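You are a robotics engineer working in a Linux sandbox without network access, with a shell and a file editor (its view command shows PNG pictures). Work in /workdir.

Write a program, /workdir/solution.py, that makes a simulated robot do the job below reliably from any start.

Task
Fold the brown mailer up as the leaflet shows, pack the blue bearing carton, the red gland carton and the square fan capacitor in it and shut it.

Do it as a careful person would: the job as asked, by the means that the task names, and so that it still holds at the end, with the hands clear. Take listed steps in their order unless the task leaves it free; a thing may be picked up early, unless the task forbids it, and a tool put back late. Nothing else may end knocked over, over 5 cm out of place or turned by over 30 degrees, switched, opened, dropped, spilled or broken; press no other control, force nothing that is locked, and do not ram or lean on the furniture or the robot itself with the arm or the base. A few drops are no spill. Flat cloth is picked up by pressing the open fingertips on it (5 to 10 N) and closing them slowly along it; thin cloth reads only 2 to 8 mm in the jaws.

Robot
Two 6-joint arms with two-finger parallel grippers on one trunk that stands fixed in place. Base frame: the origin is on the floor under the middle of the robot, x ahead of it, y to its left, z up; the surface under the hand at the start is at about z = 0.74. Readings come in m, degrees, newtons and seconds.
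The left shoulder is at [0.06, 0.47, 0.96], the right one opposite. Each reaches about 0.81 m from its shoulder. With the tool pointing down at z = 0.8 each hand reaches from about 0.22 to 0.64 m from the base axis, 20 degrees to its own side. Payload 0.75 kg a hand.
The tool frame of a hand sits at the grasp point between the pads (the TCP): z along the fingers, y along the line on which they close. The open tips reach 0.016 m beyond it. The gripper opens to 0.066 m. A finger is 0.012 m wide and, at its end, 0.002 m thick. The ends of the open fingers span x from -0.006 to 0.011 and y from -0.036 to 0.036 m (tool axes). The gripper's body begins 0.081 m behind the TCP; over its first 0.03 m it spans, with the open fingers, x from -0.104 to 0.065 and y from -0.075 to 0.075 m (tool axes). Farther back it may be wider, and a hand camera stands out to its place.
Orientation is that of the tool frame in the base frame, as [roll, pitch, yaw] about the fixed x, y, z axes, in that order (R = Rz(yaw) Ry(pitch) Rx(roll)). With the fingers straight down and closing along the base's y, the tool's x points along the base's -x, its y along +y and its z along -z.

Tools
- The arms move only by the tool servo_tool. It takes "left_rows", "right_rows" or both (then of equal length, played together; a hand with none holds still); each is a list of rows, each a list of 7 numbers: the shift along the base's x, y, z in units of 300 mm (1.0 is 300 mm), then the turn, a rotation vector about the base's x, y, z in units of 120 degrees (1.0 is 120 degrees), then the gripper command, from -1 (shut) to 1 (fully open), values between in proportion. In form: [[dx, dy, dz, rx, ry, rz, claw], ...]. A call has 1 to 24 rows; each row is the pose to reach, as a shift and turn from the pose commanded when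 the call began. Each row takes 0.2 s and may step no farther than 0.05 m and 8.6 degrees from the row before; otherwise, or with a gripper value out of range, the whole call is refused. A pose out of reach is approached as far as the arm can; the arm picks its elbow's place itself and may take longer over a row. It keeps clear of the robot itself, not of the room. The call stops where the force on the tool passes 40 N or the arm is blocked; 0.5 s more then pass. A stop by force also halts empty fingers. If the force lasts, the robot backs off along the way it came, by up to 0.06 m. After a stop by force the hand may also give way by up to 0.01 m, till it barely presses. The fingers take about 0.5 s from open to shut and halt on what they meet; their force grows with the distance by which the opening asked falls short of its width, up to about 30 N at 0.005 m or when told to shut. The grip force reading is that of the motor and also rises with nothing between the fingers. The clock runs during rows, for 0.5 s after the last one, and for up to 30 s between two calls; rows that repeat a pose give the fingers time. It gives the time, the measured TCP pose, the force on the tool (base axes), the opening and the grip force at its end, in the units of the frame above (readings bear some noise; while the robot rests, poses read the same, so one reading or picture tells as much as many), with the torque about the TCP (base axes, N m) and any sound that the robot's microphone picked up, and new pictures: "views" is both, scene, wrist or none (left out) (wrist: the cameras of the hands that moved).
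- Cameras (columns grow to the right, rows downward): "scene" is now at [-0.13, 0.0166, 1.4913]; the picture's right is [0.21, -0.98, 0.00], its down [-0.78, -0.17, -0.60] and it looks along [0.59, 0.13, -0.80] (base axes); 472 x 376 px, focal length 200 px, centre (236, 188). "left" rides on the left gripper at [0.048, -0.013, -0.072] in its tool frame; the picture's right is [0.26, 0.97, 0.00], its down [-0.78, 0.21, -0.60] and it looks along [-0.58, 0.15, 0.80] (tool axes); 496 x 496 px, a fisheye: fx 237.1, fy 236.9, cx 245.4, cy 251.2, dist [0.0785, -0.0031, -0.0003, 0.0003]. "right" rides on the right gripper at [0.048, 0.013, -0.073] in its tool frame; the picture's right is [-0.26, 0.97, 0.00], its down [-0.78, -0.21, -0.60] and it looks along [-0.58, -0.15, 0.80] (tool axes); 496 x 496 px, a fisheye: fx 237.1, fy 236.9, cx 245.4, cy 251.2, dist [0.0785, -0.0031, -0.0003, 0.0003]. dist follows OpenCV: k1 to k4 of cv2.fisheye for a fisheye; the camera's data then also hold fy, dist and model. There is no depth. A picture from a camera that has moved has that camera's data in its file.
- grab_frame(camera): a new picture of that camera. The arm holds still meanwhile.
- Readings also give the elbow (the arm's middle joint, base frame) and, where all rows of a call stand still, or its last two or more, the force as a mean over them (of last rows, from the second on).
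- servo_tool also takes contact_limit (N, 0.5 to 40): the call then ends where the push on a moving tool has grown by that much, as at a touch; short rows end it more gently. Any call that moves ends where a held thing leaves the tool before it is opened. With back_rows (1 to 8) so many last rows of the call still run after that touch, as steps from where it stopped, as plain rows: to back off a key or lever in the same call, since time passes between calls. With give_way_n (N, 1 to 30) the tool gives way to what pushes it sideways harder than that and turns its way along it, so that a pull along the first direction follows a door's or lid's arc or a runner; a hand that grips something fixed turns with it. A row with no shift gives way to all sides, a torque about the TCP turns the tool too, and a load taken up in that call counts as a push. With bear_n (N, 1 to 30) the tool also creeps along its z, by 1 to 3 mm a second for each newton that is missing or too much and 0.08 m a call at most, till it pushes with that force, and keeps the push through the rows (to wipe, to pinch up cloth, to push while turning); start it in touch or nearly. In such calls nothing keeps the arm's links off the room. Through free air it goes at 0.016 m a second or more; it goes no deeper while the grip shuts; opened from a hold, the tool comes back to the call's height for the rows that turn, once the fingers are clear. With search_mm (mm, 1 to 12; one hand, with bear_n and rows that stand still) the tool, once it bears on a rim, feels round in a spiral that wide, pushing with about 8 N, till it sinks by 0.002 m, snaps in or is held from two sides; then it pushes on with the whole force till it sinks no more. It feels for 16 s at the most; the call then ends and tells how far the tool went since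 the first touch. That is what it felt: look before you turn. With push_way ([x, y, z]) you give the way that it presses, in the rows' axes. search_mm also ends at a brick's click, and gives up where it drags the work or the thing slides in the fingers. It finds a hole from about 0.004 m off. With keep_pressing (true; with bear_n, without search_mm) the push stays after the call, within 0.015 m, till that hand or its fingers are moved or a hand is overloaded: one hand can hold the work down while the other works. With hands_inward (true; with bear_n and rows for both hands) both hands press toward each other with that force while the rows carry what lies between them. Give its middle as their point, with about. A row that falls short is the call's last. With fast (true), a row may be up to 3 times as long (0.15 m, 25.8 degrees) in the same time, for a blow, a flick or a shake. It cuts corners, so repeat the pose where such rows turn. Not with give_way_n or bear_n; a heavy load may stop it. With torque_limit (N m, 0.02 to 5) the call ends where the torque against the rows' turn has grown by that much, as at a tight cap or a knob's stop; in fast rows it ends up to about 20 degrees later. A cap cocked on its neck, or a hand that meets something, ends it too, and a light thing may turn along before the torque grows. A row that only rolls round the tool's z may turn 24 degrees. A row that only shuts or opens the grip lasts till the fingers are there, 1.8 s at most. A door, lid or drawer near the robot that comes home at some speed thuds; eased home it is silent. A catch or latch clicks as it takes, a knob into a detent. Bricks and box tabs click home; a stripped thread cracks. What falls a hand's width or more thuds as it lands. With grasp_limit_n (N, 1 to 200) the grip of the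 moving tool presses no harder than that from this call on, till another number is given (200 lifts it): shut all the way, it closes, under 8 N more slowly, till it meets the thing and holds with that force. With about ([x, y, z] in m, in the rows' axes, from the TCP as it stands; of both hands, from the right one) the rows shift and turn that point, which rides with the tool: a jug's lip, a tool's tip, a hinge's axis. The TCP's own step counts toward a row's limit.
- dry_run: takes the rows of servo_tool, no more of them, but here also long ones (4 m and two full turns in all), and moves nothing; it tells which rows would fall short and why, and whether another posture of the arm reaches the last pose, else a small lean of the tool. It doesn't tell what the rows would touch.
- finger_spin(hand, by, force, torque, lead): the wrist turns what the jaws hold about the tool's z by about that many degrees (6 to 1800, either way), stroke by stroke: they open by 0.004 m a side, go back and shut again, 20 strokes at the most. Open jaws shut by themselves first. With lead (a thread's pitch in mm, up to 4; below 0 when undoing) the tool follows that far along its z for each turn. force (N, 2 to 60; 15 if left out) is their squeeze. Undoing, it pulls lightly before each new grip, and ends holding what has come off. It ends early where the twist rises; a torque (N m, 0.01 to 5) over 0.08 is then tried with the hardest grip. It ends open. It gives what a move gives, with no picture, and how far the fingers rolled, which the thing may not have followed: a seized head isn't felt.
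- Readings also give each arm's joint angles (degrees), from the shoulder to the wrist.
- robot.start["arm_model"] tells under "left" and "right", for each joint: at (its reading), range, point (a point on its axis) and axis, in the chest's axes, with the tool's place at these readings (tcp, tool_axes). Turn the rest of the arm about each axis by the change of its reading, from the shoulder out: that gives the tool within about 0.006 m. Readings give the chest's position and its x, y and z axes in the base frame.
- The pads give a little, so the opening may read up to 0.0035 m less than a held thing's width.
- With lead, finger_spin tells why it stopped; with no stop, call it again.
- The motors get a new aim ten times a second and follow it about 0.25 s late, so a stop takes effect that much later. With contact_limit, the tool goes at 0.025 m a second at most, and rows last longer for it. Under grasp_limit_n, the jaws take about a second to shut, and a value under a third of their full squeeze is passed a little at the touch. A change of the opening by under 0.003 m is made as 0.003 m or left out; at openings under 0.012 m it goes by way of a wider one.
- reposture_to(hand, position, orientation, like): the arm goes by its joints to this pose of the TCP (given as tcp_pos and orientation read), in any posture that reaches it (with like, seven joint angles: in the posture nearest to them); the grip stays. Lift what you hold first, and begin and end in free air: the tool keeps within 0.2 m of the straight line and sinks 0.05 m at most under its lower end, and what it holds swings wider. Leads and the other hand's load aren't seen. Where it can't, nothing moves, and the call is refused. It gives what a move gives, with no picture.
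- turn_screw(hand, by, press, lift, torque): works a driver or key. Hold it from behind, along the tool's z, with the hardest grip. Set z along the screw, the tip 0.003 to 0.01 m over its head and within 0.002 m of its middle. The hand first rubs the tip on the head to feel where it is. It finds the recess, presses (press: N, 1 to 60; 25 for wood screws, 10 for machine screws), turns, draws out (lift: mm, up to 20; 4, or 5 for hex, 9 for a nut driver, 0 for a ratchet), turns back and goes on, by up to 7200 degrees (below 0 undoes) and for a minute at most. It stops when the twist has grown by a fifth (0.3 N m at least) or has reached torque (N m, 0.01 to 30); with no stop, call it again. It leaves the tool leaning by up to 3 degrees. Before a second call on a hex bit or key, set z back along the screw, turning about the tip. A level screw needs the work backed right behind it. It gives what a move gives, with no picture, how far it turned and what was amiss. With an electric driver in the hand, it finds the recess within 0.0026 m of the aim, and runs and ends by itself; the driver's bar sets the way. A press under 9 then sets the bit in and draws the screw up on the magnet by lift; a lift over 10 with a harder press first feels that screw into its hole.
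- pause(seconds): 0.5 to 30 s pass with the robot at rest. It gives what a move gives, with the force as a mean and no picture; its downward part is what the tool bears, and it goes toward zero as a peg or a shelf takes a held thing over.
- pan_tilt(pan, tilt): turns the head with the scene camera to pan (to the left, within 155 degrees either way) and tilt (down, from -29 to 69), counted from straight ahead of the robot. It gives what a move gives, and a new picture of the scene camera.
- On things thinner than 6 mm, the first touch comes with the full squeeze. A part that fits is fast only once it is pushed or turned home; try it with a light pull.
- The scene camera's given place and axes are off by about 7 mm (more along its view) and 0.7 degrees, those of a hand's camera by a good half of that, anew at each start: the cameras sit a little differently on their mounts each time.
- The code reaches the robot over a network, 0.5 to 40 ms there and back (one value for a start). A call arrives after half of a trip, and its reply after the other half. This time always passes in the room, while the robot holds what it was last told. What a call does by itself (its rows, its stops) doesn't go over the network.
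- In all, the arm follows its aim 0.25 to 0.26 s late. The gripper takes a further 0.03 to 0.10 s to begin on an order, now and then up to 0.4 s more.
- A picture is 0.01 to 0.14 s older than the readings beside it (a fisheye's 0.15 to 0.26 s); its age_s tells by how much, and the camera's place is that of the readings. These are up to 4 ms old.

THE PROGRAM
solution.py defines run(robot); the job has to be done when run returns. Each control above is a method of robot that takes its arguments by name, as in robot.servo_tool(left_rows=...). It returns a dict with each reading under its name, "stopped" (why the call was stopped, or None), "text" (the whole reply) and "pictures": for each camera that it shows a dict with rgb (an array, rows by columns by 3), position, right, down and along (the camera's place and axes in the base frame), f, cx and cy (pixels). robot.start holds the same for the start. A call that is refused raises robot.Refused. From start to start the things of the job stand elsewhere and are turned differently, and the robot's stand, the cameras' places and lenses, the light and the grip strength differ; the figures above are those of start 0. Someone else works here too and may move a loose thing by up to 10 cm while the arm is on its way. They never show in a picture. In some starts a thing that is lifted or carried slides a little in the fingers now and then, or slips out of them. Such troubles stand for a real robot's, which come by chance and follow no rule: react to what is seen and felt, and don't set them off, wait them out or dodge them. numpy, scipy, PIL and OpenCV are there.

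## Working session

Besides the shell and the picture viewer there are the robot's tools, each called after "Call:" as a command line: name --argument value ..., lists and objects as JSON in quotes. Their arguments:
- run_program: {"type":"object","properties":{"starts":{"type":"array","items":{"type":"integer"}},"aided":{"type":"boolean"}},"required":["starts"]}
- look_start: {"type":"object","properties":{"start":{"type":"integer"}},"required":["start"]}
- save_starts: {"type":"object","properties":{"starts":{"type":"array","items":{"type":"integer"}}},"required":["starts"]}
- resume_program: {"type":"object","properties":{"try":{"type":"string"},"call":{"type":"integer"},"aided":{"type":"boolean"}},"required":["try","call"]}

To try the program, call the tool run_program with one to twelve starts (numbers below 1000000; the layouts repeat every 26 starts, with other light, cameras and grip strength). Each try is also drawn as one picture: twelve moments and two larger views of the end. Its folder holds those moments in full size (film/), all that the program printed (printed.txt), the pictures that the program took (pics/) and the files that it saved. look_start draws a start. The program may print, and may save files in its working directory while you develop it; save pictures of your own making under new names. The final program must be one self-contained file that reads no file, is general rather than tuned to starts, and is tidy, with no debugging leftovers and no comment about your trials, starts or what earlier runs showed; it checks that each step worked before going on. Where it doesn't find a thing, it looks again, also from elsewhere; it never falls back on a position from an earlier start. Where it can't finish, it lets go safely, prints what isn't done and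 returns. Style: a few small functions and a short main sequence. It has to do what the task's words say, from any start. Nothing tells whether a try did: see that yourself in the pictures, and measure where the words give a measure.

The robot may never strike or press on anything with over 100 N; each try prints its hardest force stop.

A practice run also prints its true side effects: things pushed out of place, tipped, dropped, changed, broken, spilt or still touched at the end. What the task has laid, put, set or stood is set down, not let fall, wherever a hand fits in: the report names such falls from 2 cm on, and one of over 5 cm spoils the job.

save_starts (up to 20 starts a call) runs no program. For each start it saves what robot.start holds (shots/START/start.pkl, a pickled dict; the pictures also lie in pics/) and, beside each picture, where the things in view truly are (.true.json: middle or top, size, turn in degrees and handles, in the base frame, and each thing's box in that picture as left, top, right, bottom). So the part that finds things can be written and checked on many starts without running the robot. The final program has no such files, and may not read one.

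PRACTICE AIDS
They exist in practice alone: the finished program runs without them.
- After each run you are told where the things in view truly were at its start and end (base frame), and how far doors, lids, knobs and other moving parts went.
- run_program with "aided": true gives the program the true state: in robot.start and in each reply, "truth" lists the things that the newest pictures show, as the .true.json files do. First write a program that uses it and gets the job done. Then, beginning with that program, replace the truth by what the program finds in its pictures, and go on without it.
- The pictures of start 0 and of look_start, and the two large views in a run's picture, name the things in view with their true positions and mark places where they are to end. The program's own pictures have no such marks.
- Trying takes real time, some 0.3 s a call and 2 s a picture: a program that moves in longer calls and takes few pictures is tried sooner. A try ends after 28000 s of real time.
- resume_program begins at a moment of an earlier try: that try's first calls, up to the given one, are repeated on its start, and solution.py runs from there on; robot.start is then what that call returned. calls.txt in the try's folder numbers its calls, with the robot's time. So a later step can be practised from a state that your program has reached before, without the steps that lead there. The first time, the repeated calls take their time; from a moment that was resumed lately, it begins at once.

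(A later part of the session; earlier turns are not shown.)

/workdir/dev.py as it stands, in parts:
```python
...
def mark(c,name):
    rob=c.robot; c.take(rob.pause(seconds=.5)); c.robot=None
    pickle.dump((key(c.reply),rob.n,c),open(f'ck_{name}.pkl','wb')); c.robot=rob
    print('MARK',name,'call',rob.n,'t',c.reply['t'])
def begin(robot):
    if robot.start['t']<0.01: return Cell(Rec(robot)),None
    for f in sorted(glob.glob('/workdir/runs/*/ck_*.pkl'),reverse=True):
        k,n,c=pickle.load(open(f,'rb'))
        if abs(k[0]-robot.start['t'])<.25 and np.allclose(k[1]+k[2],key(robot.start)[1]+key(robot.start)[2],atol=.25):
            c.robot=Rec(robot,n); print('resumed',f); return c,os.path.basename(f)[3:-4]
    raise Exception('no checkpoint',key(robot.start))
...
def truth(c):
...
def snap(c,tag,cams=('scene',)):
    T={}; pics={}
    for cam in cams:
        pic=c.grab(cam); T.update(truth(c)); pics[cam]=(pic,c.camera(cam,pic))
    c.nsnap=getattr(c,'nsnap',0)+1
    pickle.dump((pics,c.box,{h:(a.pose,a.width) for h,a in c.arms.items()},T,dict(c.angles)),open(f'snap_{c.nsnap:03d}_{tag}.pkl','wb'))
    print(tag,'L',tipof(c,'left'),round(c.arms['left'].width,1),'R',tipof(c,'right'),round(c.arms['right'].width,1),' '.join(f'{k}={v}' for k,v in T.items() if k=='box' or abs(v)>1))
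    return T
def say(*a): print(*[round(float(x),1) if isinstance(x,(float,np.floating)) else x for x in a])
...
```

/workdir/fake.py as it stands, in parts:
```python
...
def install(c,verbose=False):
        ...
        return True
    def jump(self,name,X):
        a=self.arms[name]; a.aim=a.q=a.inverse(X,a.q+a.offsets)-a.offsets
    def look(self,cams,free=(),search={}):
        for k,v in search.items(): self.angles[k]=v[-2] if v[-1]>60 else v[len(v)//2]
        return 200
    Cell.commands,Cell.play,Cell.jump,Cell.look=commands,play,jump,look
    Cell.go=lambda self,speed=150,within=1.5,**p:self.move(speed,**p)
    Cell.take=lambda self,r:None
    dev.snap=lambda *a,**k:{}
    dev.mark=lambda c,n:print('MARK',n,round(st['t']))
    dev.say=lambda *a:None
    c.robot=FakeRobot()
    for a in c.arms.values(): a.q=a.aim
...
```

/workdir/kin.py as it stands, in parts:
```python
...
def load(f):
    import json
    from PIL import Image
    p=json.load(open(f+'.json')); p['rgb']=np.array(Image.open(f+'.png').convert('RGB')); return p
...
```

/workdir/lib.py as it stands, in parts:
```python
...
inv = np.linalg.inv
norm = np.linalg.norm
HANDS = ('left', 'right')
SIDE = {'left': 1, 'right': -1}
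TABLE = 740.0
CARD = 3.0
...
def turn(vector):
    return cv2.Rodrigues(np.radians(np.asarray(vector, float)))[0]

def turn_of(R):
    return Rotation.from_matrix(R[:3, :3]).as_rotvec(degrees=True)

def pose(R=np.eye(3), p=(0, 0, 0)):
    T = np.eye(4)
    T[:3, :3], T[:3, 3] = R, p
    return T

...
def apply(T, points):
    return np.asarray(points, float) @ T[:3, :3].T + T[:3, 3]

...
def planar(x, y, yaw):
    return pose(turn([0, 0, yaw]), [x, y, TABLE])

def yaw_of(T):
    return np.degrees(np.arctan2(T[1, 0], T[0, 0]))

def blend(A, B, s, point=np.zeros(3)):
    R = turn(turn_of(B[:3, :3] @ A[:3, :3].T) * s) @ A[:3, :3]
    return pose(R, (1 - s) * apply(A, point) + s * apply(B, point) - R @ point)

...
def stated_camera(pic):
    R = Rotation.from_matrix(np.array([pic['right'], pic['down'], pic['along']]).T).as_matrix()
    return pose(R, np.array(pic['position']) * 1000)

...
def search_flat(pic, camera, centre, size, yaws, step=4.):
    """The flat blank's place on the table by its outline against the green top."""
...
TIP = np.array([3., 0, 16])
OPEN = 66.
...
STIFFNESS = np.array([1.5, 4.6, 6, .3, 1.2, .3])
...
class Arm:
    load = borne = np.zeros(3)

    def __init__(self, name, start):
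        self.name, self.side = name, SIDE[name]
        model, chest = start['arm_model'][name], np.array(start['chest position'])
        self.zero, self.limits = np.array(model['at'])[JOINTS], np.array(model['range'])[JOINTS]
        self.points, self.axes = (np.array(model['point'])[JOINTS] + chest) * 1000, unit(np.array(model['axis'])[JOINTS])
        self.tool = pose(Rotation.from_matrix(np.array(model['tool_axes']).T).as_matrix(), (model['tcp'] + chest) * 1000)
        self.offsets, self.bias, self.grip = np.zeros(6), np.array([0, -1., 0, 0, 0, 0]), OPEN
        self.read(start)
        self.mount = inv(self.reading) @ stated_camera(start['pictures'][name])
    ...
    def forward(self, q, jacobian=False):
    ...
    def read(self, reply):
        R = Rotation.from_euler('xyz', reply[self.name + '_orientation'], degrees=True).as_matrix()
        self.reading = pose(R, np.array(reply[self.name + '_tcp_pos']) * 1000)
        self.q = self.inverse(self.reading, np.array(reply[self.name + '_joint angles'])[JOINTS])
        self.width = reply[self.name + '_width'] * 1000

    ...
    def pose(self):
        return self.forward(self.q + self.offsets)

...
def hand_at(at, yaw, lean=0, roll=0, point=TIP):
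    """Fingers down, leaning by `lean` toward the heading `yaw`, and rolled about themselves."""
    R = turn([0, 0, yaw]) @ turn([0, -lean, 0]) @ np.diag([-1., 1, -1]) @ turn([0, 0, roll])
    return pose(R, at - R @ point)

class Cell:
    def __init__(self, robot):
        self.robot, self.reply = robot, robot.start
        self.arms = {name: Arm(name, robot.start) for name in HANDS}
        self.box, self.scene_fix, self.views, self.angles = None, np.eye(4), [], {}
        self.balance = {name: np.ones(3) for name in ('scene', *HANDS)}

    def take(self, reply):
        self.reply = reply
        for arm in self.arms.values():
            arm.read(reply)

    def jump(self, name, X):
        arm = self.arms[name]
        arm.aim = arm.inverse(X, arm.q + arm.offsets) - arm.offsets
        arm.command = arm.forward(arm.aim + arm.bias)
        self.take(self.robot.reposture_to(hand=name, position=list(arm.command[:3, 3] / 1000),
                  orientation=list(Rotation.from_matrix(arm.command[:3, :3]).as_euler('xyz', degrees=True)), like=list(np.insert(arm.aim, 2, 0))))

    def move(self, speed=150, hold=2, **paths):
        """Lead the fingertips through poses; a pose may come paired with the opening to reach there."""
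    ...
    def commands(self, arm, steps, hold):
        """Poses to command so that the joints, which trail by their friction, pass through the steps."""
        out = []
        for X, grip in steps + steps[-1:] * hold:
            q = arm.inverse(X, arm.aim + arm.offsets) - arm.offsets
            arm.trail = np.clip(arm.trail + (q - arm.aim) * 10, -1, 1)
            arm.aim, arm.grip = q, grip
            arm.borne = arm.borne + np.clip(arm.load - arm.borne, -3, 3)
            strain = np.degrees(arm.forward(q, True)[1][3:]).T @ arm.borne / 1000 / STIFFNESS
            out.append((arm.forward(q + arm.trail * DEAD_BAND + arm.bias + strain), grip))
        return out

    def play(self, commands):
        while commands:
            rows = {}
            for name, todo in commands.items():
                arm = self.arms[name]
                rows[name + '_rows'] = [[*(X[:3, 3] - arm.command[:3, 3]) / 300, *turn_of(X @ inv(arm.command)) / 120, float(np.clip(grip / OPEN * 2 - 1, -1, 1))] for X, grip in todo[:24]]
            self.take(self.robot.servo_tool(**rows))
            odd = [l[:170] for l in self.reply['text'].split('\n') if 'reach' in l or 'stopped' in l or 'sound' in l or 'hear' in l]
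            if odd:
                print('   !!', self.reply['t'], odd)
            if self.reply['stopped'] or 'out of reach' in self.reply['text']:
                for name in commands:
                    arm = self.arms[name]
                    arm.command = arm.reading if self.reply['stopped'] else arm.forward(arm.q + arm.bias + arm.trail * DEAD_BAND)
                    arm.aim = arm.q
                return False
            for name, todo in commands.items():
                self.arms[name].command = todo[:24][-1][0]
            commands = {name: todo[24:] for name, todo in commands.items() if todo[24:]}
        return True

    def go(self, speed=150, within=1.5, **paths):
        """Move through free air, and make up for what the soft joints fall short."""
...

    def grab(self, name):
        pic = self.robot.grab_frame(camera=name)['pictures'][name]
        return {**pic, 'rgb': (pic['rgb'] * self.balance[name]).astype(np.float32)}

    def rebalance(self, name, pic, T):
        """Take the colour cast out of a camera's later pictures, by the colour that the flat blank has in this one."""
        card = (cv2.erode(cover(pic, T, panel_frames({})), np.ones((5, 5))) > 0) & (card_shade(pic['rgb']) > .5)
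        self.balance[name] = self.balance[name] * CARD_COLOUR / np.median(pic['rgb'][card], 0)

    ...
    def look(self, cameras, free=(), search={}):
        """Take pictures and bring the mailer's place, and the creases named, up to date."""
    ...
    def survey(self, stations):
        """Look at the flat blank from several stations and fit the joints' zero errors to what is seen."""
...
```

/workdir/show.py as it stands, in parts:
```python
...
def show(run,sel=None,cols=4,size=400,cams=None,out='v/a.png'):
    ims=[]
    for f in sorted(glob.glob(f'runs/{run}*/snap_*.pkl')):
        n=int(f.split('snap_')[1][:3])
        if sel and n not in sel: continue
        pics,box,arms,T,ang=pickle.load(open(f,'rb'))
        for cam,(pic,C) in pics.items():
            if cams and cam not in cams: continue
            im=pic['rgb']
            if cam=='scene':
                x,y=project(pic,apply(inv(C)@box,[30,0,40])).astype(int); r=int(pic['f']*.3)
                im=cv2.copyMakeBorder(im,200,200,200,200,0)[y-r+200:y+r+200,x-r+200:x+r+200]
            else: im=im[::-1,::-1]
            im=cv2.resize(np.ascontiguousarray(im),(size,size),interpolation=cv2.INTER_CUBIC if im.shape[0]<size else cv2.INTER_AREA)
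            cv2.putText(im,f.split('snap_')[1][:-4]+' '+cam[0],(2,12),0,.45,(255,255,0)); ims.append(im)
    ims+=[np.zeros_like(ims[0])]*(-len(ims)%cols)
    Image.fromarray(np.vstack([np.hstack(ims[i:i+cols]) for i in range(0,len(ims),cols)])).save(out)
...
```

Call:
resume_program --try "012_start12" --call 22 --aided true

```text
start 12: the program crashed; ended at 56 s after 27 calls; force stops 0; side effects: spares box back is still touched; picture: runs/017_start12/film.png
truly, at the start (base frame, m): brown mailer middle [0.346, -0.017, 0.741], turned -84.0 degrees; blue bearing carton middle [0.673, 0.179, 0.748], turned -92.0 degrees; brown mailer inside top [0.35, -0.017, 0.743], turned -84.0 degrees; red gland carton middle [0.477, 0.211, 0.749], turned 100.0 degrees; square fan capacitor middle [0.595, -0.32, 0.748], turned 16.0 degrees; brown mailer right outer wall middle [0.358, -0.146, 0.741], turned to -0.0 degrees (shut 90.0, open 0.0); brown mailer right front ear middle [0.271, -0.145, 0.741], turned to -0.0 degrees (shut 90.0, open 0.0); brown mailer right wall top middle [0.362, -0.181, 0.741], turned to 0.0 degrees (shut 90.0, open 0.0); brown mailer right inner wall middle [0.365, -0.215, 0.741], turned to 0.0 degrees (shut 90.0, open 0.0); brown mailer right back ear middle [0.443, -0.128, 0.741], turned to 0.0 degrees (shut 90.0, open 0.0); brown mailer front wall middle [0.258, -0.026, 0.741], turned to -0.0 degrees (shut 90.0, open 0.0); brown mailer back wall middle [0.433, -0.009, 0.741], turned to -0.0 degrees (shut 90.0, open 0.0); brown mailer left outer wall middle [0.333, 0.112, 0.741], turned to -0.0 degrees (shut 90.0, open 0.0); brown mailer left wall top middle [0.33, 0.147, 0.741], turned to 0.0 degrees (shut 90.0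, open 0.0); brown mailer left inner wall middle [0.326, 0.181, 0.741], turned to 0.0 degrees (shut 90.0, open 0.0); brown mailer right lid wing middle [0.53, -0.11, 0.741], turned to 0.0 degrees (shut 90.0, open 0.0)
truly, at the end (base frame, m): brown mailer middle [0.346, -0.016, 0.742], turned -84.0 degrees; blue bearing carton middle [0.673, 0.179, 0.748], turned -92.0 degrees; brown mailer inside top [0.35, -0.016, 0.743], turned -84.0 degrees; red gland carton middle [0.477, 0.211, 0.749], turned 100.0 degrees; square fan capacitor middle [0.595, -0.32, 0.748], turned 16.0 degrees; brown mailer back wall middle [0.434, -0.008, 0.741], turned to 0.0 degrees (shut 90.0, open 0.0); brown mailer left back ear middle [0.42, 0.112, 0.742], turned to 0.1 degrees (shut 90.0, open 0.0); brown mailer lid middle [0.519, 0.001, 0.741], turned to 0.0 degrees (shut 90.0, open 0.0); brown mailer left lid wing middle [0.509, 0.111, 0.742], turned to 0.1 degrees (shut 90.0, open 0.0); brown mailer left outer wall middle [0.333, 0.113, 0.742], turned to 0.0 degrees (shut 90.0, open 0.0); brown mailer right wall top middle [0.362, -0.18, 0.742], turned to -0.0 degrees (shut 90.0, open 0.0); brown mailer right outer wall middle [0.358, -0.146, 0.742], turned to 0.0 degrees (shut 90.0, open 0.0); brown mailer right inner wall middle [0.365, -0.214, 0.742], turned to -0.0 degrees (shut 90.0, open 0.0); brown mailer left wall top middle [0.33, 0.148, 0.742], turned to -0.0 degrees (shut 90.0, open 0.0); brown mailer right back ear middle [0.444, -0.126, 0.748], turned to 14.1 degrees (shut 90.0, open 0.0); brown mailer right lid wing middle [0.53, -0.109, 0.742], turned to 0.1 degrees (shut 90.0, open 0.0)
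truly, parts that move: brown mailer right outer wall turns from 90 (shut) to 0 (open) degrees: -0 at the start, -0 to -0 on the way, 0 at the end; brown mailer right front ear turns from 90 (shut) to 0 (open) degrees: -0 at the start, -0 to -0 on the way, -0 at the end; brown mailer right wall top turns from 90 (shut) to 0 (open) degrees: 0 at the start, 0 to 0 on the way, -0 at the end; brown mailer right inner wall turns from 90 (shut) to 0 (open) degrees: 0 at the start, 0 to 0 on the way, -0 at the end; brown mailer right back ear turns from 90 (shut) to 0 (open) degrees: 0 at the start, 0 to 38.7 on the way, 14.1 at the end; brown mailer front wall turns from 90 (shut) to 0 (open) degrees: -0 at the start, -0 to -0 on the way, -0 at the end; brown mailer back wall turns from 90 (shut) to 0 (open) degrees: -0 at the start, -0 to -0 on the way, 0 at the end; brown mailer left outer wall turns from 90 (shut) to 0 (open) degrees: -0 at the start, -0 to -0 on the way, 0 at the end
resumed /workdir/runs/012_start12/ck_cal.pkl
right back ear 265 [352.2 -15.9] 5.0 [-3.6, 1.8, 15.7]
hover [-0.   0.2 -0.2] z 2.2 r 55.1 [-9. -5.  7.]
0 [ 3.1 -3.6 -0.2] z 2.2 r 53.9 [-10.  -9.   8.]
0 [ 5.6 -8.7 -0.1] z 2.3 r 54.0 [ -8. -13.   9.]
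8 [  5.2 -10.   -3.1] z 4.5 r 53.9 [13. -4. -9.]
20 [  5.2 -10.9  -2.9] z 13.7 r 54.0 [ 14.  -3. -10.]
45 [ 5.5 -9.9  2.8] z 35.6 r 53.4 [ -3. -11.  -1.]
look 277 [352.6 -16.2] 5.1 19.2 {'box': ([0.346, -0.016, 0.742], 6.0, 0), 'RbackE': 14.1}
Traceback (most recent call last):
  File "solution.py", line 24, in run
    c.move(**{hand: at(length + 60, 35)}); stand_by(c,hand); rise(c,80,**{OTHER[hand]:None}); stand_by(c,OTHER[hand])
                                                             ~~~~^^^^^^^^^^^^^^^^^^^^^^^^^^^
  File "/workdir/job.py", line 18, in rise
    c.move(**paths)
    ~~~~~~^^^^^^^^^
  File "/workdir/lib.py", line 374, in move
    return self.play({name: self.commands(self.arms[name], s, hold) for name, s in steps.items()})
           ~~~~~~~~~^^^^^^^^^^^^^^^^^^^^^^^^^^^^^^^^^^^^^^^^^^^^^^^^^^^^^^^^^^^^^^^^^^^^^^^^^^^^^^
  File "/workdir/dev.py", line 55, in play
    n=len(LOG); r=_play(self,commands); del LOG[n:-1]; del self.pending
                  ~~~~~^^^^^^^^^^^^^^^
  File "/workdir/lib.py", line 394, in play
    self.take(self.robot.servo_tool(**rows))
              ~~~~~~~~~~~~~~~~~~~~~^^^^^^^^
  File "/workdir/dev.py", line 10, in g
    r=f(**a); s.n+=1
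Refused: row 4 steps farther than a row can; nothing moved
```

```bash
cd /workdir
python3 - <<'E'
import re
s=open('lib.py').read()
s=s.replace("""    def play(self, commands):
        while commands:
""","""    def subdivide(self, commands):
        out = {name: [(self.arms[name].command, None)] for name in commands}
        for row in zip(*commands.values()):
            legs = [(poses, poses[-1][0], X, grip) for poses, (X, grip) in zip(out.values(), row)]
            count = int(max(max(norm((B - A)[:3, 3]) / 48, norm(turn_of(B @ inv(A))) / 8.3) for _, A, B, _ in legs)) + 1
            for poses, A, B, grip in legs:
                poses += [(blend(A, B, (k + 1) / count), grip) for k in range(count)]
        return {name: poses[1:] for name, poses in out.items()}

    def play(self, commands):
        commands = self.subdivide(commands)
        while commands:
""")
s=s.replace("""    def grab(self, name):""","""    def push(self, hand, X, speed=40, most=10, within=1):
        \"\"\"Move against a spring, aiming beyond X by what the hand falls short.\"\"\"
        extra = np.zeros(3)
        for _ in range(4):
            self.move(speed, **{hand: pose(p=extra) @ X})
            short = apply(X, TIP) - apply(self.arms[hand].pose, TIP)
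            if norm(short) < within:
                break
            extra = np.clip(extra + short * .8, -most, most)
        return short

    def grab(self, name):""")
open('lib.py','w').write(s)
E
cp job.py job_old.py
cat > job.py <<'E'
from dev import *
OTHER = {'left': 'right', 'right': 'left'}
UP = np.array([0, 0, 1.])
WALLS = {'front': -1, 'back': 1}

def finger(width=OPEN):
    """The tip of the finger that lies lowest when a hand leans in from its side; with a negative width, the other one."""
    return TIP + [0, width / 2, 0]

def place(c, hand, at, lean=0, heading=90, roll=-90, point=TIP):
    """A hand's pose by the mailer's axes, mirrored for the right hand; at heading 90 it leans in from its own side, at 0 from the front."""
    s = SIDE[hand]
    return c.box @ hand_at(np.multiply(at, [1, s, 1]), -heading * s, lean, roll * s, point * [1, s, 1])

def where(c, hand, point=TIP):
    s = SIDE[hand]
    return apply(inv(c.box) @ c.arms[hand].pose, point * [1, s, 1]) * [1, s, 1]

def rise(c, hand, height=80):
    X, c.arms[hand].load = c.arms[hand].target, np.zeros(3)
    c.move(**{hand: [X, X, X, pose(p=height * UP) @ X]})

def stand_by(c, hand):
    c.move(**{hand: place(c, hand, [-10, 170, 130], 35)})

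def hold_down(c, hand, u, w, lean=20, force=12, **how):
    c.move(**{hand: (place(c, hand, [u, w, 90], lean, **how), 0)})
    c.go(**{hand: place(c, hand, [u, w, 8], lean, **how)})
    c.move(30, 0, **{hand: place(c, hand, [u, w, 2.5], lean, **how)})
    c.arms[hand].load = -force * UP
    c.move(hold=4, **{hand: (None, None)})

def side_arc(u, hinge, radius, angle):
    a = np.radians(angle)
    return np.array([u, hinge + radius * np.cos(a), CARD / 2 + radius * np.sin(a)])

def wall_arc(wall, w, radius, angle, outside=0):
    a = np.radians(angle)
    return np.array([WALLS[wall] * (56.5 + radius * np.cos(a) + outside * np.sin(a)), w, CARD / 2 + radius * np.sin(a) - outside * np.cos(a)])

def report(c, tag, n=''):
    say(tag, n, c.box[:2, 3], yaw_of(c.box), {k: round(float(v)) for k, v in c.angles.items()}, {k: v for k, v in truth(c).items() if k == 'box' or abs(v) > 1})

def pry_up(c, hand, name, u, hinge, length, top=45):
    at = lambda r, a, z=0: place(c, hand, side_arc(u, hinge, r, a) + z * UP, 58, point=finger())
    c.move(**{hand: (at(length + 40, 0, 60), OPEN)})
    c.go(**{hand: at(length + 12, 0, 9)})
    report(c, 'before', c.look([hand]))
    c.go(40, .5, **{hand: at(length + 6, 0, 3)})
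    c.go(20, .4, **{hand: at(length + 3, 0, .9)})
    c.move(20, 0, **{hand: [at(length - 7, 0, .9)] + [at(length - 8, a) for a in np.linspace(0, top, 6)[1:]]})
    c.move(60, **{hand: [at(length + 8, top - 3), at(length + 12, 0, 5)]})
    report(c, 'pried', c.look([hand], search={name: np.arange(0, 50, 5)}))

def get_under_wall(c, hand, wall):
    pry_up(c, hand, f'{hand} {wall} ear', 88 * WALLS[wall], 95, 52.3)
    at = lambda w, a: place(c, hand, wall_arc(wall, w, 43, a), 58, point=finger())
    c.go(40, **{hand: at(160, 4)})
    c.move(60, **{hand: [at(135, 4), at(104, 7)]})
    snap(c, 'ear', (hand,))
    c.move(60, **{hand: [at(102, 22)]})
    snap(c, 'ear2', (hand,))
    c.move(60, **{hand: [at(78, 18), at(78, 35)]})
    snap(c, 'under', (hand, 'scene'))

def fold_front(c, hand='left'):
    hold_down(c, OTHER[hand], 25, 35)
    get_under_wall(c, hand, 'front')
    at = lambda a, out: place(c, hand, wall_arc('front', 78, 45, a, out), 58, point=finger())
    c.move(60, **{hand: [at(60, 10), at(90, 10)]})
    snap(c, 'up', (hand, 'scene'))
    c.move(60, **{hand: [at(110, 9), at(130, 7)]})
    snap(c, 'over', (hand, 'scene'))
    c.move(60, **{hand: [at(150, 5)]})
    say(c.push(hand, at(165, 4)))
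    snap(c, 'press', (hand, 'scene'))
    c.move(80, **{hand: [at(a, 10) for a in (140, 115, 90, 70)] + [place(c, hand, [-100, 170, 80], 58, point=finger())]})
    c.angles['front'] = 85
    report(c, 'front', c.look([hand, 'scene'], ['front', f'{hand} front ear']))
    snap(c, 'free', (hand, 'scene'))

def startup(c, robot):
    pic = c.grab('scene')
    c.box, score = search_flat(pic, stated_camera(pic), [330, 30], 220, np.arange(-50, 51, 3))
    c.rebalance('scene', pic, inv(stated_camera(pic)) @ c.box)
    for h, s in SIDE.items():
        c.jump(h, hand_at([c.box[0, 3] + 40, c.box[1, 3] + s * 160, TABLE + 170], -40 * s, -10))
    c.survey([([50,150,160],-30,-15,0),([-10,150,105],-60,0,0),([100,170,100],-100,0,0),([10,140,80],-100,45,0),([70,150,80],-10,-15,0),([40,130,80],-80,10,-60)])
E
cat > solution.py <<'E'
import sys; sys.path.insert(0,'/workdir')
from job import *
def run(robot):
    c,at=begin(robot)
    stand_by(c,'left'); stand_by(c,'right')
    fold_front(c)
    stand_by(c,'left'); rise(c,'right'); stand_by(c,'right')
    mark(c,'front')
E
sed -i 's/^    Cell.take=lambda self,r:None/    Cell.take=lambda self,r:None\n    Cell.push=lambda self,h,X,*a,**k:(self.move(**{h:X}),np.zeros(3))[1]/' fake.py
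python3 fake.py cal
```

```text
  pry_up:46 {'l dq': 18}
  pry_up:47 {'l plate fish': 10}
  pry_up:49 {'l plate fish': 10}
  pry_up:50 {'l plate fish': 10}
  pry_up:51 {'l plate fish': 11}
  pry_up:52 {'l plate fish': 9}
  get_under_wall:58 {'l plate fish': 0}
  get_under_wall:59 {'l plate fish': 0}
  get_under_wall:61 {'l plate fish': 7}
  get_under_wall:63 {'l plate fish': 8}
  stand_by:24 {'l dq': 17}
MARK front 21
```

```bash
cd /workdir && cat >> job.py <<'E'

def slide(c, goal):
    both = lambda box, z: {hand: box @ inv(c.box) @ place(c, hand, [10, 125, z], 10) for hand in HANDS}
    c.move(**{hand: (X, 0) for hand, X in both(c.box, 60).items()})
    c.go(**both(c.box, 8))
    c.move(30, 0, **both(c.box, 2))
    for arm in c.arms.values():
        arm.load = -5 * UP
    c.move(hold=2, **both(c.box, 2))
    path = [both(blend(c.box, goal, s), 2) for s in (.25, .5, .75, 1)]
    c.move(60, **{hand: [p[hand] for p in path] for hand in HANDS})
    say('slid', [apply(inv(goal) @ c.arms[h].pose, TIP) for h in HANDS], [c.reply[h + '_contact_force'] for h in HANDS])
    for arm in c.arms.values():
        arm.load = np.zeros(3)
    c.move(hold=0, **{hand: [both(goal, z)[hand] for z in (2, 10, 90)] for hand in HANDS})
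    c.box = goal
    report(c, 'slide', c.look(HANDS))
E
cat > solution.py <<'E'
import sys; sys.path.insert(0,'/workdir')
from job import *
def run(robot):
    c,at=begin(robot)
    if at=='cal':
        stand_by(c,'left'); stand_by(c,'right')
        slide(c,planar(390,-10,0))
        stand_by(c,'left'); stand_by(c,'right')
        mark(c,'slid')
    fold_front(c)
    stand_by(c,'left'); rise(c,'right'); stand_by(c,'right')
    mark(c,'front')
E
python3 fake.py cal
```

```text
MARK slid 9
MARK front 28
```

Call:
resume_program --try "012_start12" --call 22 --aided true

```text
start 12: the program ran to its end; ended at 98 s after 65 calls; force stops 0; side effects: none; picture: runs/018_start12/film.png
truly, at the start (base frame, m): brown mailer middle [0.346, -0.017, 0.741], turned -84.0 degrees; blue bearing carton middle [0.673, 0.179, 0.748], turned -92.0 degrees; brown mailer inside top [0.35, -0.017, 0.743], turned -84.0 degrees; red gland carton middle [0.477, 0.211, 0.749], turned 100.0 degrees; square fan capacitor middle [0.595, -0.32, 0.748], turned 16.0 degrees; brown mailer right outer wall middle [0.358, -0.146, 0.741], turned to -0.0 degrees (shut 90.0, open 0.0); brown mailer right front ear middle [0.271, -0.145, 0.741], turned to -0.0 degrees (shut 90.0, open 0.0); brown mailer right wall top middle [0.362, -0.181, 0.741], turned to 0.0 degrees (shut 90.0, open 0.0); brown mailer right inner wall middle [0.365, -0.215, 0.741], turned to 0.0 degrees (shut 90.0, open 0.0); brown mailer right back ear middle [0.443, -0.128, 0.741], turned to 0.0 degrees (shut 90.0, open 0.0); brown mailer front wall middle [0.258, -0.026, 0.741], turned to -0.0 degrees (shut 90.0, open 0.0); brown mailer back wall middle [0.433, -0.009, 0.741], turned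 to -0.0 degrees (shut 90.0, open 0.0); brown mailer left outer wall middle [0.333, 0.112, 0.741], turned to -0.0 degrees (shut 90.0, open 0.0); brown mailer left wall top middle [0.33, 0.147, 0.741], turned to 0.0 degrees (shut 90.0, open 0.0); brown mailer left inner wall middle [0.326, 0.181, 0.741], turned to 0.0 degrees (shut 90.0, open 0.0); brown mailer right lid wing middle [0.53, -0.11, 0.741], turned to 0.0 degrees (shut 90.0, open 0.0)
truly, at the end (base frame, m): brown mailer middle [0.383, -0.034, 0.741], turned -69.0 degrees; blue bearing carton middle [0.673, 0.179, 0.748], turned -92.0 degrees; brown mailer inside top [0.387, -0.032, 0.743], turned -69.0 degrees; red gland carton middle [0.477, 0.211, 0.749], turned 100.0 degrees; brown mailer right front ear middle [0.345, -0.177, 0.742], turned to 0.3 degrees (shut 90.0, open 0.0); brown mailer left inner wall middle [0.312, 0.152, 0.742], turned to -0.0 degrees (shut 90.0, open 0.0); brown mailer right outer wall middle [0.43, -0.155, 0.742], turned to 0.1 degrees (shut 90.0, open 0.0); brown mailer left wall top middle [0.324, 0.12, 0.742], turned to 0.0 degrees (shut 90.0, open 0.0); brown mailer right wall top middle [0.442, -0.188, 0.742], turned to 0.0 degrees (shut 90.0, open 0.0); brown mailer left back ear middle [0.421, 0.109, 0.742], turned to 0.1 degrees (shut 90.0, open 0.0); brown mailer left outer wall middle [0.337, 0.088, 0.742], turned to 0.0 degrees (shut 90.0, open 0.0); brown mailer right inner wall middle [0.454, -0.22, 0.742], turned to -0.0 degrees (shut 90.0, open 0.0); brown mailer front wall middle [0.301, -0.065, 0.742], turned to 1.2 degrees (shut 90.0, open 0.0); brown mailer left lid wing middle [0.507, 0.132, 0.742], turned to 0.0 degrees (shut 90.0, open 0.0); brown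 mailer right back ear middle [0.507, -0.115, 0.742], turned to 0.1 degrees (shut 90.0, open 0.0); brown mailer left front ear middle [0.259, 0.047, 0.744], turned to 3.5 degrees (shut 90.0, open 0.0)
truly, parts that move: brown mailer right outer wall turns from 90 (shut) to 0 (open) degrees: -0 at the start, -0 to 0.4 on the way, 0.1 at the end; brown mailer right front ear turns from 90 (shut) to 0 (open) degrees: -0 at the start, -0 to 0.3 on the way, 0.3 at the end; brown mailer right wall top turns from 90 (shut) to 0 (open) degrees: 0 at the start, 0 to 0.2 on the way, 0 at the end; brown mailer right inner wall turns from 90 (shut) to 0 (open) degrees: 0 at the start, 0 to 0 on the way, -0 at the end; brown mailer right back ear turns from 90 (shut) to 0 (open) degrees: 0 at the start, 0 to 0.1 on the way, 0.1 at the end; brown mailer front wall turns from 90 (shut) to 0 (open) degrees: -0 at the start, -0 to 1.2 on the way, 1.2 at the end; brown mailer back wall turns from 90 (shut) to 0 (open) degrees: -0 at the start, -0 to -0 on the way, 0 at the end; brown mailer left outer wall turns from 90 (shut) to 0 (open) degrees: -0 at the start, -0 to 0.3 on the way, 0 at the end
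resumed /workdir/runs/012_start12/ck_cal.pkl
slid [array([  6.9, 123.1,   3.1]), array([   9.4, -125.5,    3. ])] [[-12.1, 6.2, 9.2], [-11.7, -7.5, 9.3]]
slide 135 [386.6 -11.5] 0.1 {} {'box': ([0.381, -0.011, 0.742], 1.0, 0)}
MARK slid call 38 t 43.6
before 338 [388.  -11.8] 0.6 {} {'box': ([0.381, -0.011, 0.741], 1.0, 0)}
pried 327 [388.7 -13.2] 1.5 {'left front ear': 7} {'box': ([0.382, -0.013, 0.741], 2.0, 0), 'LfrontE': 2.8}
ear L [-103.1   92.3   29.8] 66.1 R [ 29.6 -43.2   2.5] 0.0 box=([0.384, -0.03, 0.741], 15.0, 0)
ear2 L [-102.4   90.7   35. ] 66.1 R [ 29.8 -43.4   2.5] 0.0 box=([0.385, -0.03, 0.741], 15.0, 0) LfrontE=6.9
under L [-103.9   67.2   40.2] 66.1 R [ 34.8 -47.8   2.5] 0.0 box=([0.391, -0.041, 0.741], 21.0, 0) LfrontE=10.7
up L [-65.1  62.7  74.1] 66.1 R [ 33.8 -46.8   2.6] 0.0 box=([0.39, -0.04, 0.741], 21.0, 0) LfrontE=3.5 front=1.2
over L [-33.6  61.8  67.3] 66.1 R [ 33.7 -46.5   2.7] 0.0 box=([0.39, -0.04, 0.741], 21.0, 0) LfrontE=3.5 front=1.2
[0.7 0.3 1.2]
press L [-14.8  60.2  43.8] 66.1 R [ 33.1 -45.6   2.8] 0.0 box=([0.39, -0.039, 0.741], 21.0, 0) front=1.2 LfrontE=3.5
front 83 [379.3   9.8] -3.7 {'left front ear': -65, 'front': 70} {'box': ([0.39, -0.039, 0.741], 21.0, 0), 'front': 1.2, 'LfrontE': 3.5}
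free L [-101.8  121.4  109.9] 66.1 R [ 47.7 -64.6   2.6] 0.0 box=([0.39, -0.039, 0.741], 21.0, 0) front=1.2 LfrontE=3.5
MARK front call 87 t 97.9
```

```bash
cd /workdir && python3 show.py 018 "" 3 480 left && cat runs/018_start12/calls.txt | sed -n 38,60p | cut -c1-200
```

```text
Traceback (most recent call last):
KeyError: ((1, 1, 3), '<f4')

The above exception was the direct cause of the following exception:

Traceback (most recent call last):
  File "/workdir/show.py", line 29, in <module>
    show(a[1],eval(a[2]) if a[2] else None,int(a[3] or 4),int(a[4] or 400),a[5])
    ~~~~^^^^^^^^^^^^^^^^^^^^^^^^^^^^^^^^^^^^^^^^^^^^^^^^^^^^^^^^^^^^^^^^^^^^^^^^
  File "/workdir/show.py", line 26, in show
    Image.fromarray(np.vstack([np.hstack(ims[i:i+cols]) for i in range(0,len(ims),cols)])).save(out)
    ~~~~~~~~~~~~~~~^^^^^^^^^^^^^^^^^^^^^^^^^^^^^^^^^^^^^^^^^^^^^^^^^^^^^^^^^^^^^^^^^^^^^^^
TypeError: Cannot handle this data type: (1, 1, 3), <f4
```

View /workdir/v/a.png

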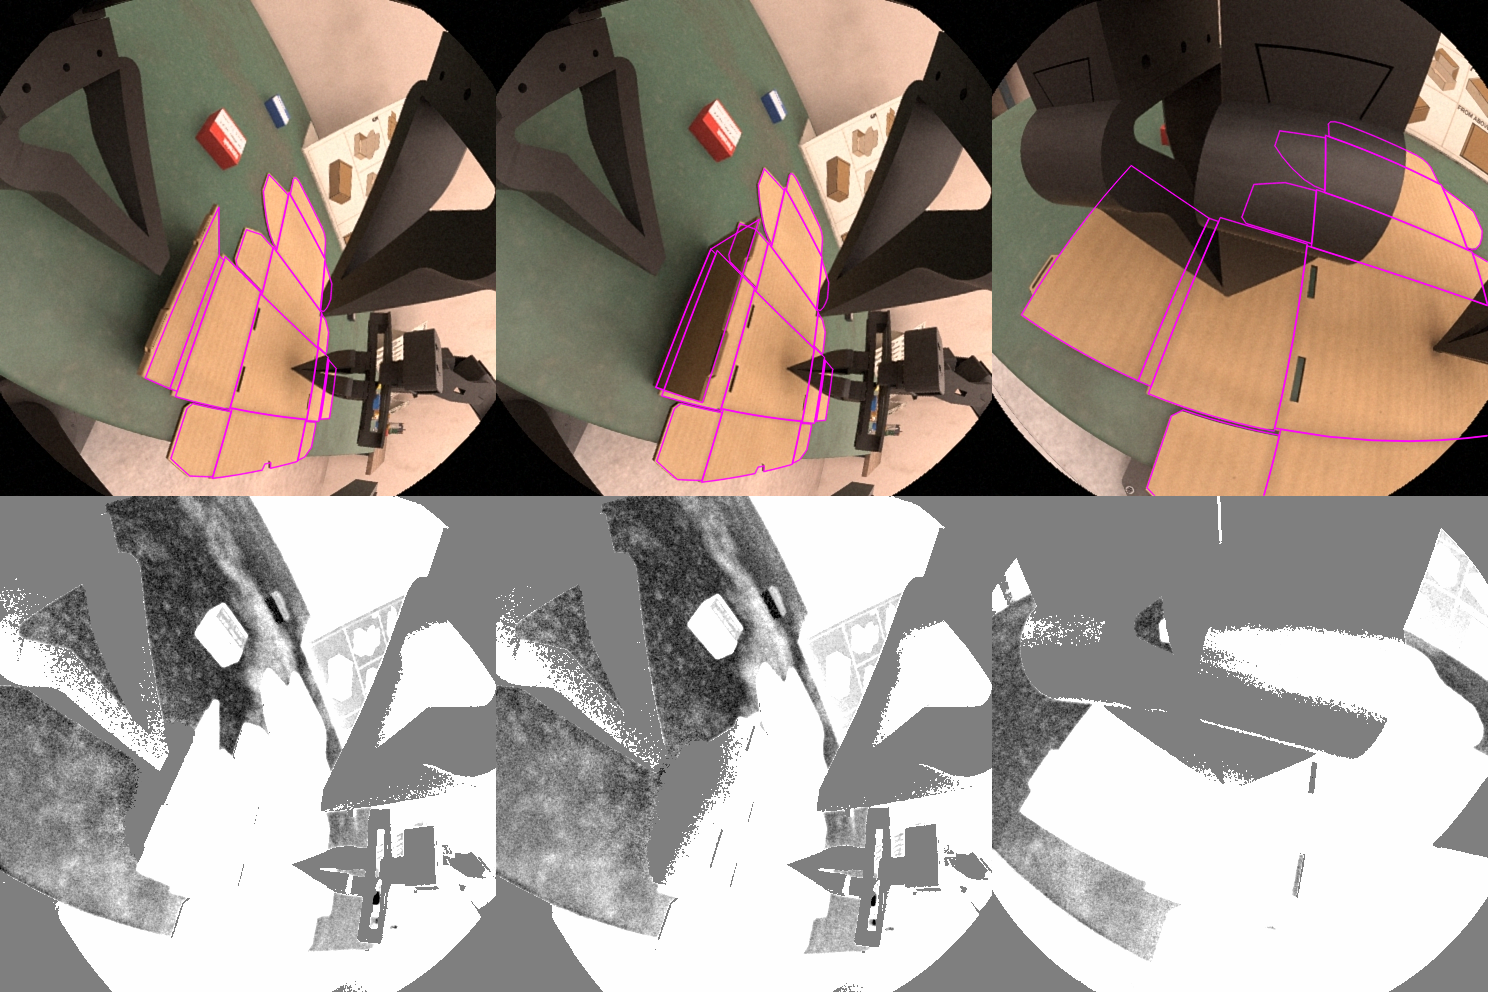

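```bash
cd /workdir && sed -i "s/im=pic\['rgb'\]$/im=np.clip(pic['rgb'],0,255).astype(np.uint8)/" show.py && python3 show.py 018 "" 3 400 left && sed -n 38,58p runs/018_start12/calls.txt | cut -c1-160
```

```text
38 43.6 s pause
39 45.6 s servo_tool
40 47.1 s servo_tool
41 47.9 s servo_tool
42 49.4 s servo_tool
43 51.4 s servo_tool
44 52.8 s servo_tool
45 53.9 s servo_tool
46 54.0 s grab_frame
47 55.6 s servo_tool
48 56.7 s servo_tool
49 57.9 s servo_tool
50 59.0 s servo_tool
51 60.2 s servo_tool
52 61.4 s servo_tool
53 62.5 s servo_tool
54 63.7 s servo_tool
55 66.8 s servo_tool
56 69.0 s servo_tool
57 69.0 s grab_frame
58 71.0 s servo_tool
```

View /workdir/v/a.png

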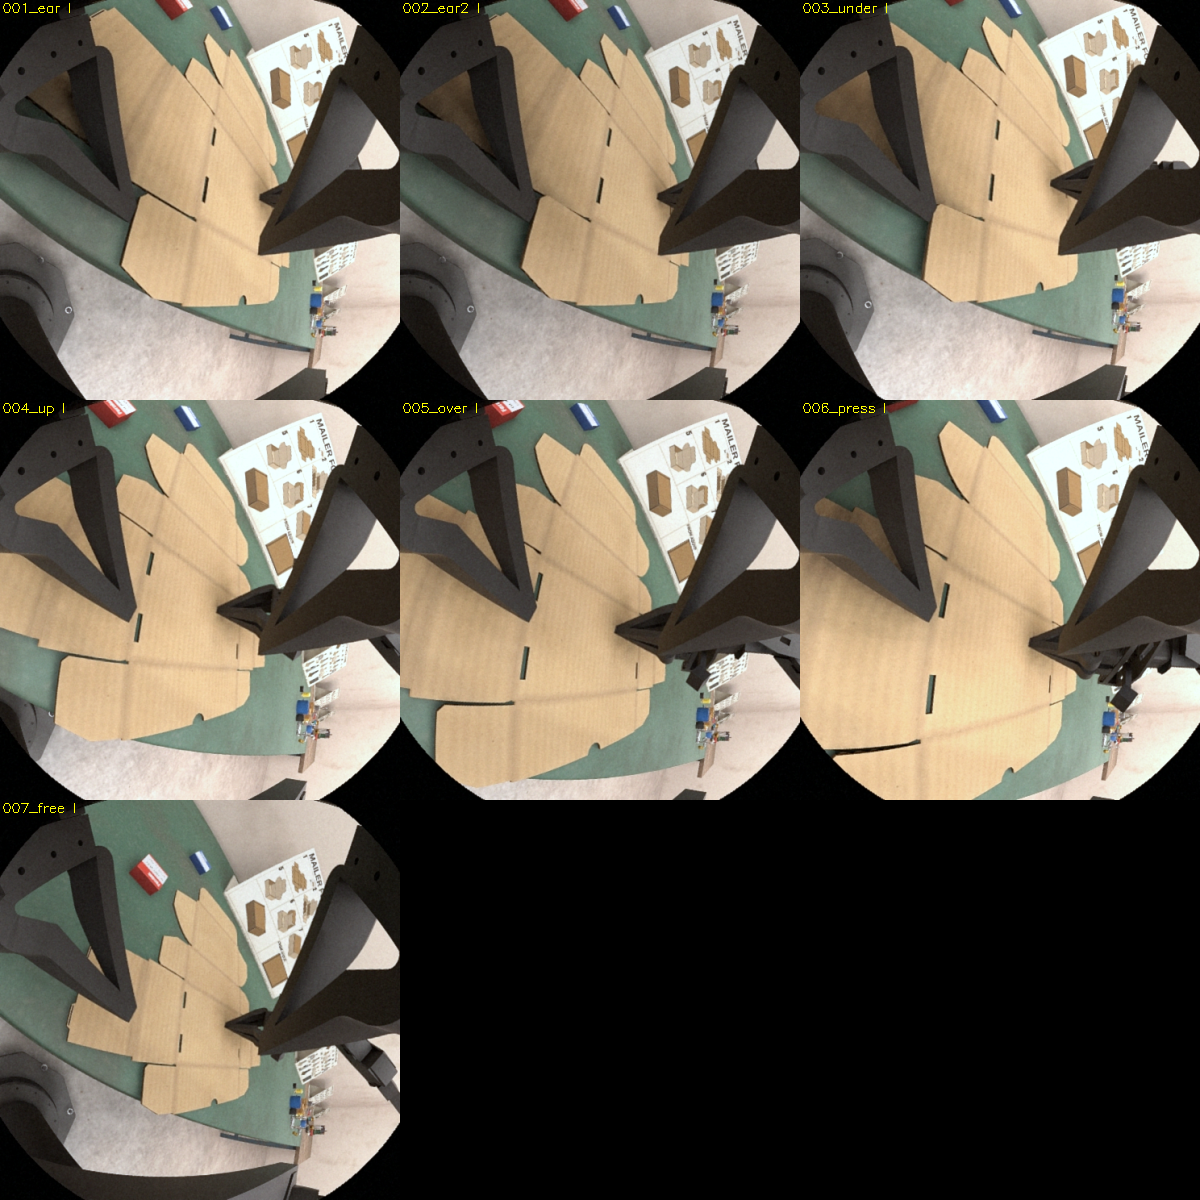

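```bash
cd /workdir && python3 - <<'E'
s=open('lib.py').read()
s=s.replace("""    load = borne = np.zeros(3)
""","""    load = borne = np.zeros(3)
    contact = TIP
""")
s=s.replace("""            strain = np.degrees(arm.forward(q, True)[1][3:]).T @ arm.borne / 1000 / STIFFNESS
""","""            T, J = arm.forward(q, True)
            strain = (J[:3].T @ np.cross(T[:3, :3] @ arm.contact, arm.borne) + np.degrees(J[3:]).T @ arm.borne) / 1000 / STIFFNESS
""")
s=s.replace("""self.take(self.robot.servo_tool(**rows))""","""self.take(self.robot.servo_tool(**rows, grasp_limit_n=self.squeeze))""")
s=s.replace("""class Cell:
""","""class Cell:
    squeeze = 200

""")
open('lib.py','w').write(s)
s=open('job.py').read()
a=s.index('def pry_up'); b=s.index('def get_under_wall')
s=s[:a]+'''def pry_up(c, hand, name, edge, heading, angle, roll=-90, gap=3, span=OPEN):
    """Press one finger on the card, shut the other on a flap's edge, and tip the hand over."""
    arm, way = c.arms[hand], turn([0, 0, -heading])[:, 0]
    heel = lambda width: finger(np.sign(roll) * width)
    at = lambda z, a=-0., width=span: place(c, hand, np.r_[edge, z] + way * (span - gap), 1.3 - a, heading, roll, heel(width))
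    toe = lambda: where(c, hand, heel(-arm.width))
    c.move(**{hand: (at(70), span)})
    c.go(**{hand: at(12)})
    report(c, 'before', c.look([hand]))
    c.go(40, .7, **{hand: at(6)})
    say('hover', where(c, hand, heel(arm.width)), toe())
    c.move(20, 0, **{hand: at(2.5)})
    arm.load, arm.contact = -12 * UP, heel(span) * [1, arm.side, 1]
    c.move(hold=4, **{hand: (None, None)})
    say('press', where(c, hand, heel(arm.width)), toe())
    c.squeeze, arm.grip = 6, 0
    c.move(hold=6, **{hand: at(2.5, 0, span - gap)})
    say('shut', arm.width, where(c, hand, heel(arm.width)), toe())
    for a in (10, 25, angle):
        c.move(**{hand: at(2.5, a, arm.width)})
        say(a, arm.width, where(c, hand, heel(arm.width)), toe(), c.reply[hand + '_contact_force'])
    snap(c, 'pried', (hand,))
    c.squeeze, arm.grip, arm.load = 200, OPEN, np.zeros(3)
    c.move(hold=3, **{hand: (None, None)})
    c.move(**{hand: [at(20, angle), at(70)]})
    arm.contact = TIP
    report(c, 'pried', c.look([hand], search={name: np.arange(0, 50, 5)}))

'''+s[b:]
s=s.replace("1.3 - a, heading","-1.3 - a, heading") if False else s
open('job.py','w').write(s)
E
cat > solution.py <<'E'
import sys; sys.path.insert(0,'/workdir')
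from job import *
def run(robot):
    c,at=begin(robot)
    pry_up(c,'left','front',(-119.5,70),0,45,gap=2.5)
    stand_by(c,'left')
    pry_up(c,'right','back',(116.6,108),180,50,roll=90)
    stand_by(c,'right')
    pry_up(c,'left','left inner',(0,229.7),90,35)
    stand_by(c,'left')
    pry_up(c,'right','right front ear',(-83,147.3),90,35)
    stand_by(c,'right')
E
python3 fake.py slid; python3 - <<'E'
import pickle,glob
from job import *
c=pickle.load(open(glob.glob('runs/018*/ck_slid.pkl')[0],'rb'))[2]
print(c.arms['left'].limits.T, c.arms['right'].limits.T)
for h,roll in ((0,-90),(180,90),(90,-90)):
  for hand in HANDS:
    X=inv(c.box)@place(c,hand,[0,0,2.5],1.3,h,roll,finger(np.sign(roll)*66)); print(h,hand,apply(X,finger(66)),apply(X,finger(-66)),X[:3,0])
E
```

```text
  pry_up:63 {'l lim1': 0, 'l IK': 12}
  pry_up:67 {'l lim1': 0}
  pry_up:63 {'r IK': 49, 'r lim5': -3, 'r table rail': 6}
  pry_up:67 {'r lim5': -3, 'r table rail': 6}
  pry_up:68 {'r IK': 38, 'r lim5': -3}
[[-175. -104.    2. -175. -105. -175.]
 [ 175.   70.  178.  175.  126.  175.]] [[-175. -104.    2. -175. -105. -175.]
 [ 175.   70.  178.  175.  126.  175.]]
0 left [-66.   0.   1.] [ 0.  -0.   2.5] [-0. -1. -0.]
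0 right [ 0.  -0.   2.5] [-66.  -0.   1.] [-0.  1. -0.]
180 left [ 0.  -0.   2.5] [66.  0.  1.] [ 0. -1. -0.]
180 right [66. -0.  1.] [ 0.  -0.   2.5] [ 0.  1. -0.]
90 left [ 0. 66.  1.] [0.  0.  2.5] [-1.  0. -0.]
90 right [-0.   0.   2.5] [ -0. -66.   1.] [-1.  0. -0.]
```

```bash
cd /workdir && sed -i "s/(-119.5,70),0,45/(-119.5,80),0,40/; s/180,50,roll=90/180,50/" solution.py && python3 fake.py slid; sed -i "s/180,50)/180,45,roll=90)/" solution.py && python3 fake.py slid
```

```text
  pry_up:63 {'r table rail': 3}
  pry_up:67 {'r table rail': 3}
  pry_up:63 {'r IK': 40, 'r lim5': -3}
  pry_up:67 {'r lim5': -3}
  pry_up:68 {'r IK': 28, 'r lim5': -3}
```

```bash
cd /workdir && sed -i "s/180,45,roll=90)/180,50)/" solution.py && cat solution.py
```

```text
import sys; sys.path.insert(0,'/workdir')
from job import *
def run(robot):
    c,at=begin(robot)
    pry_up(c,'left','front',(-119.5,80),0,40,gap=2.5)
    stand_by(c,'left')
    pry_up(c,'right','back',(116.6,108),180,50)
    stand_by(c,'right')
    pry_up(c,'left','left inner',(0,229.7),90,35)
    stand_by(c,'left')
    pry_up(c,'right','right front ear',(-83,147.3),90,35)
    stand_by(c,'right')
```

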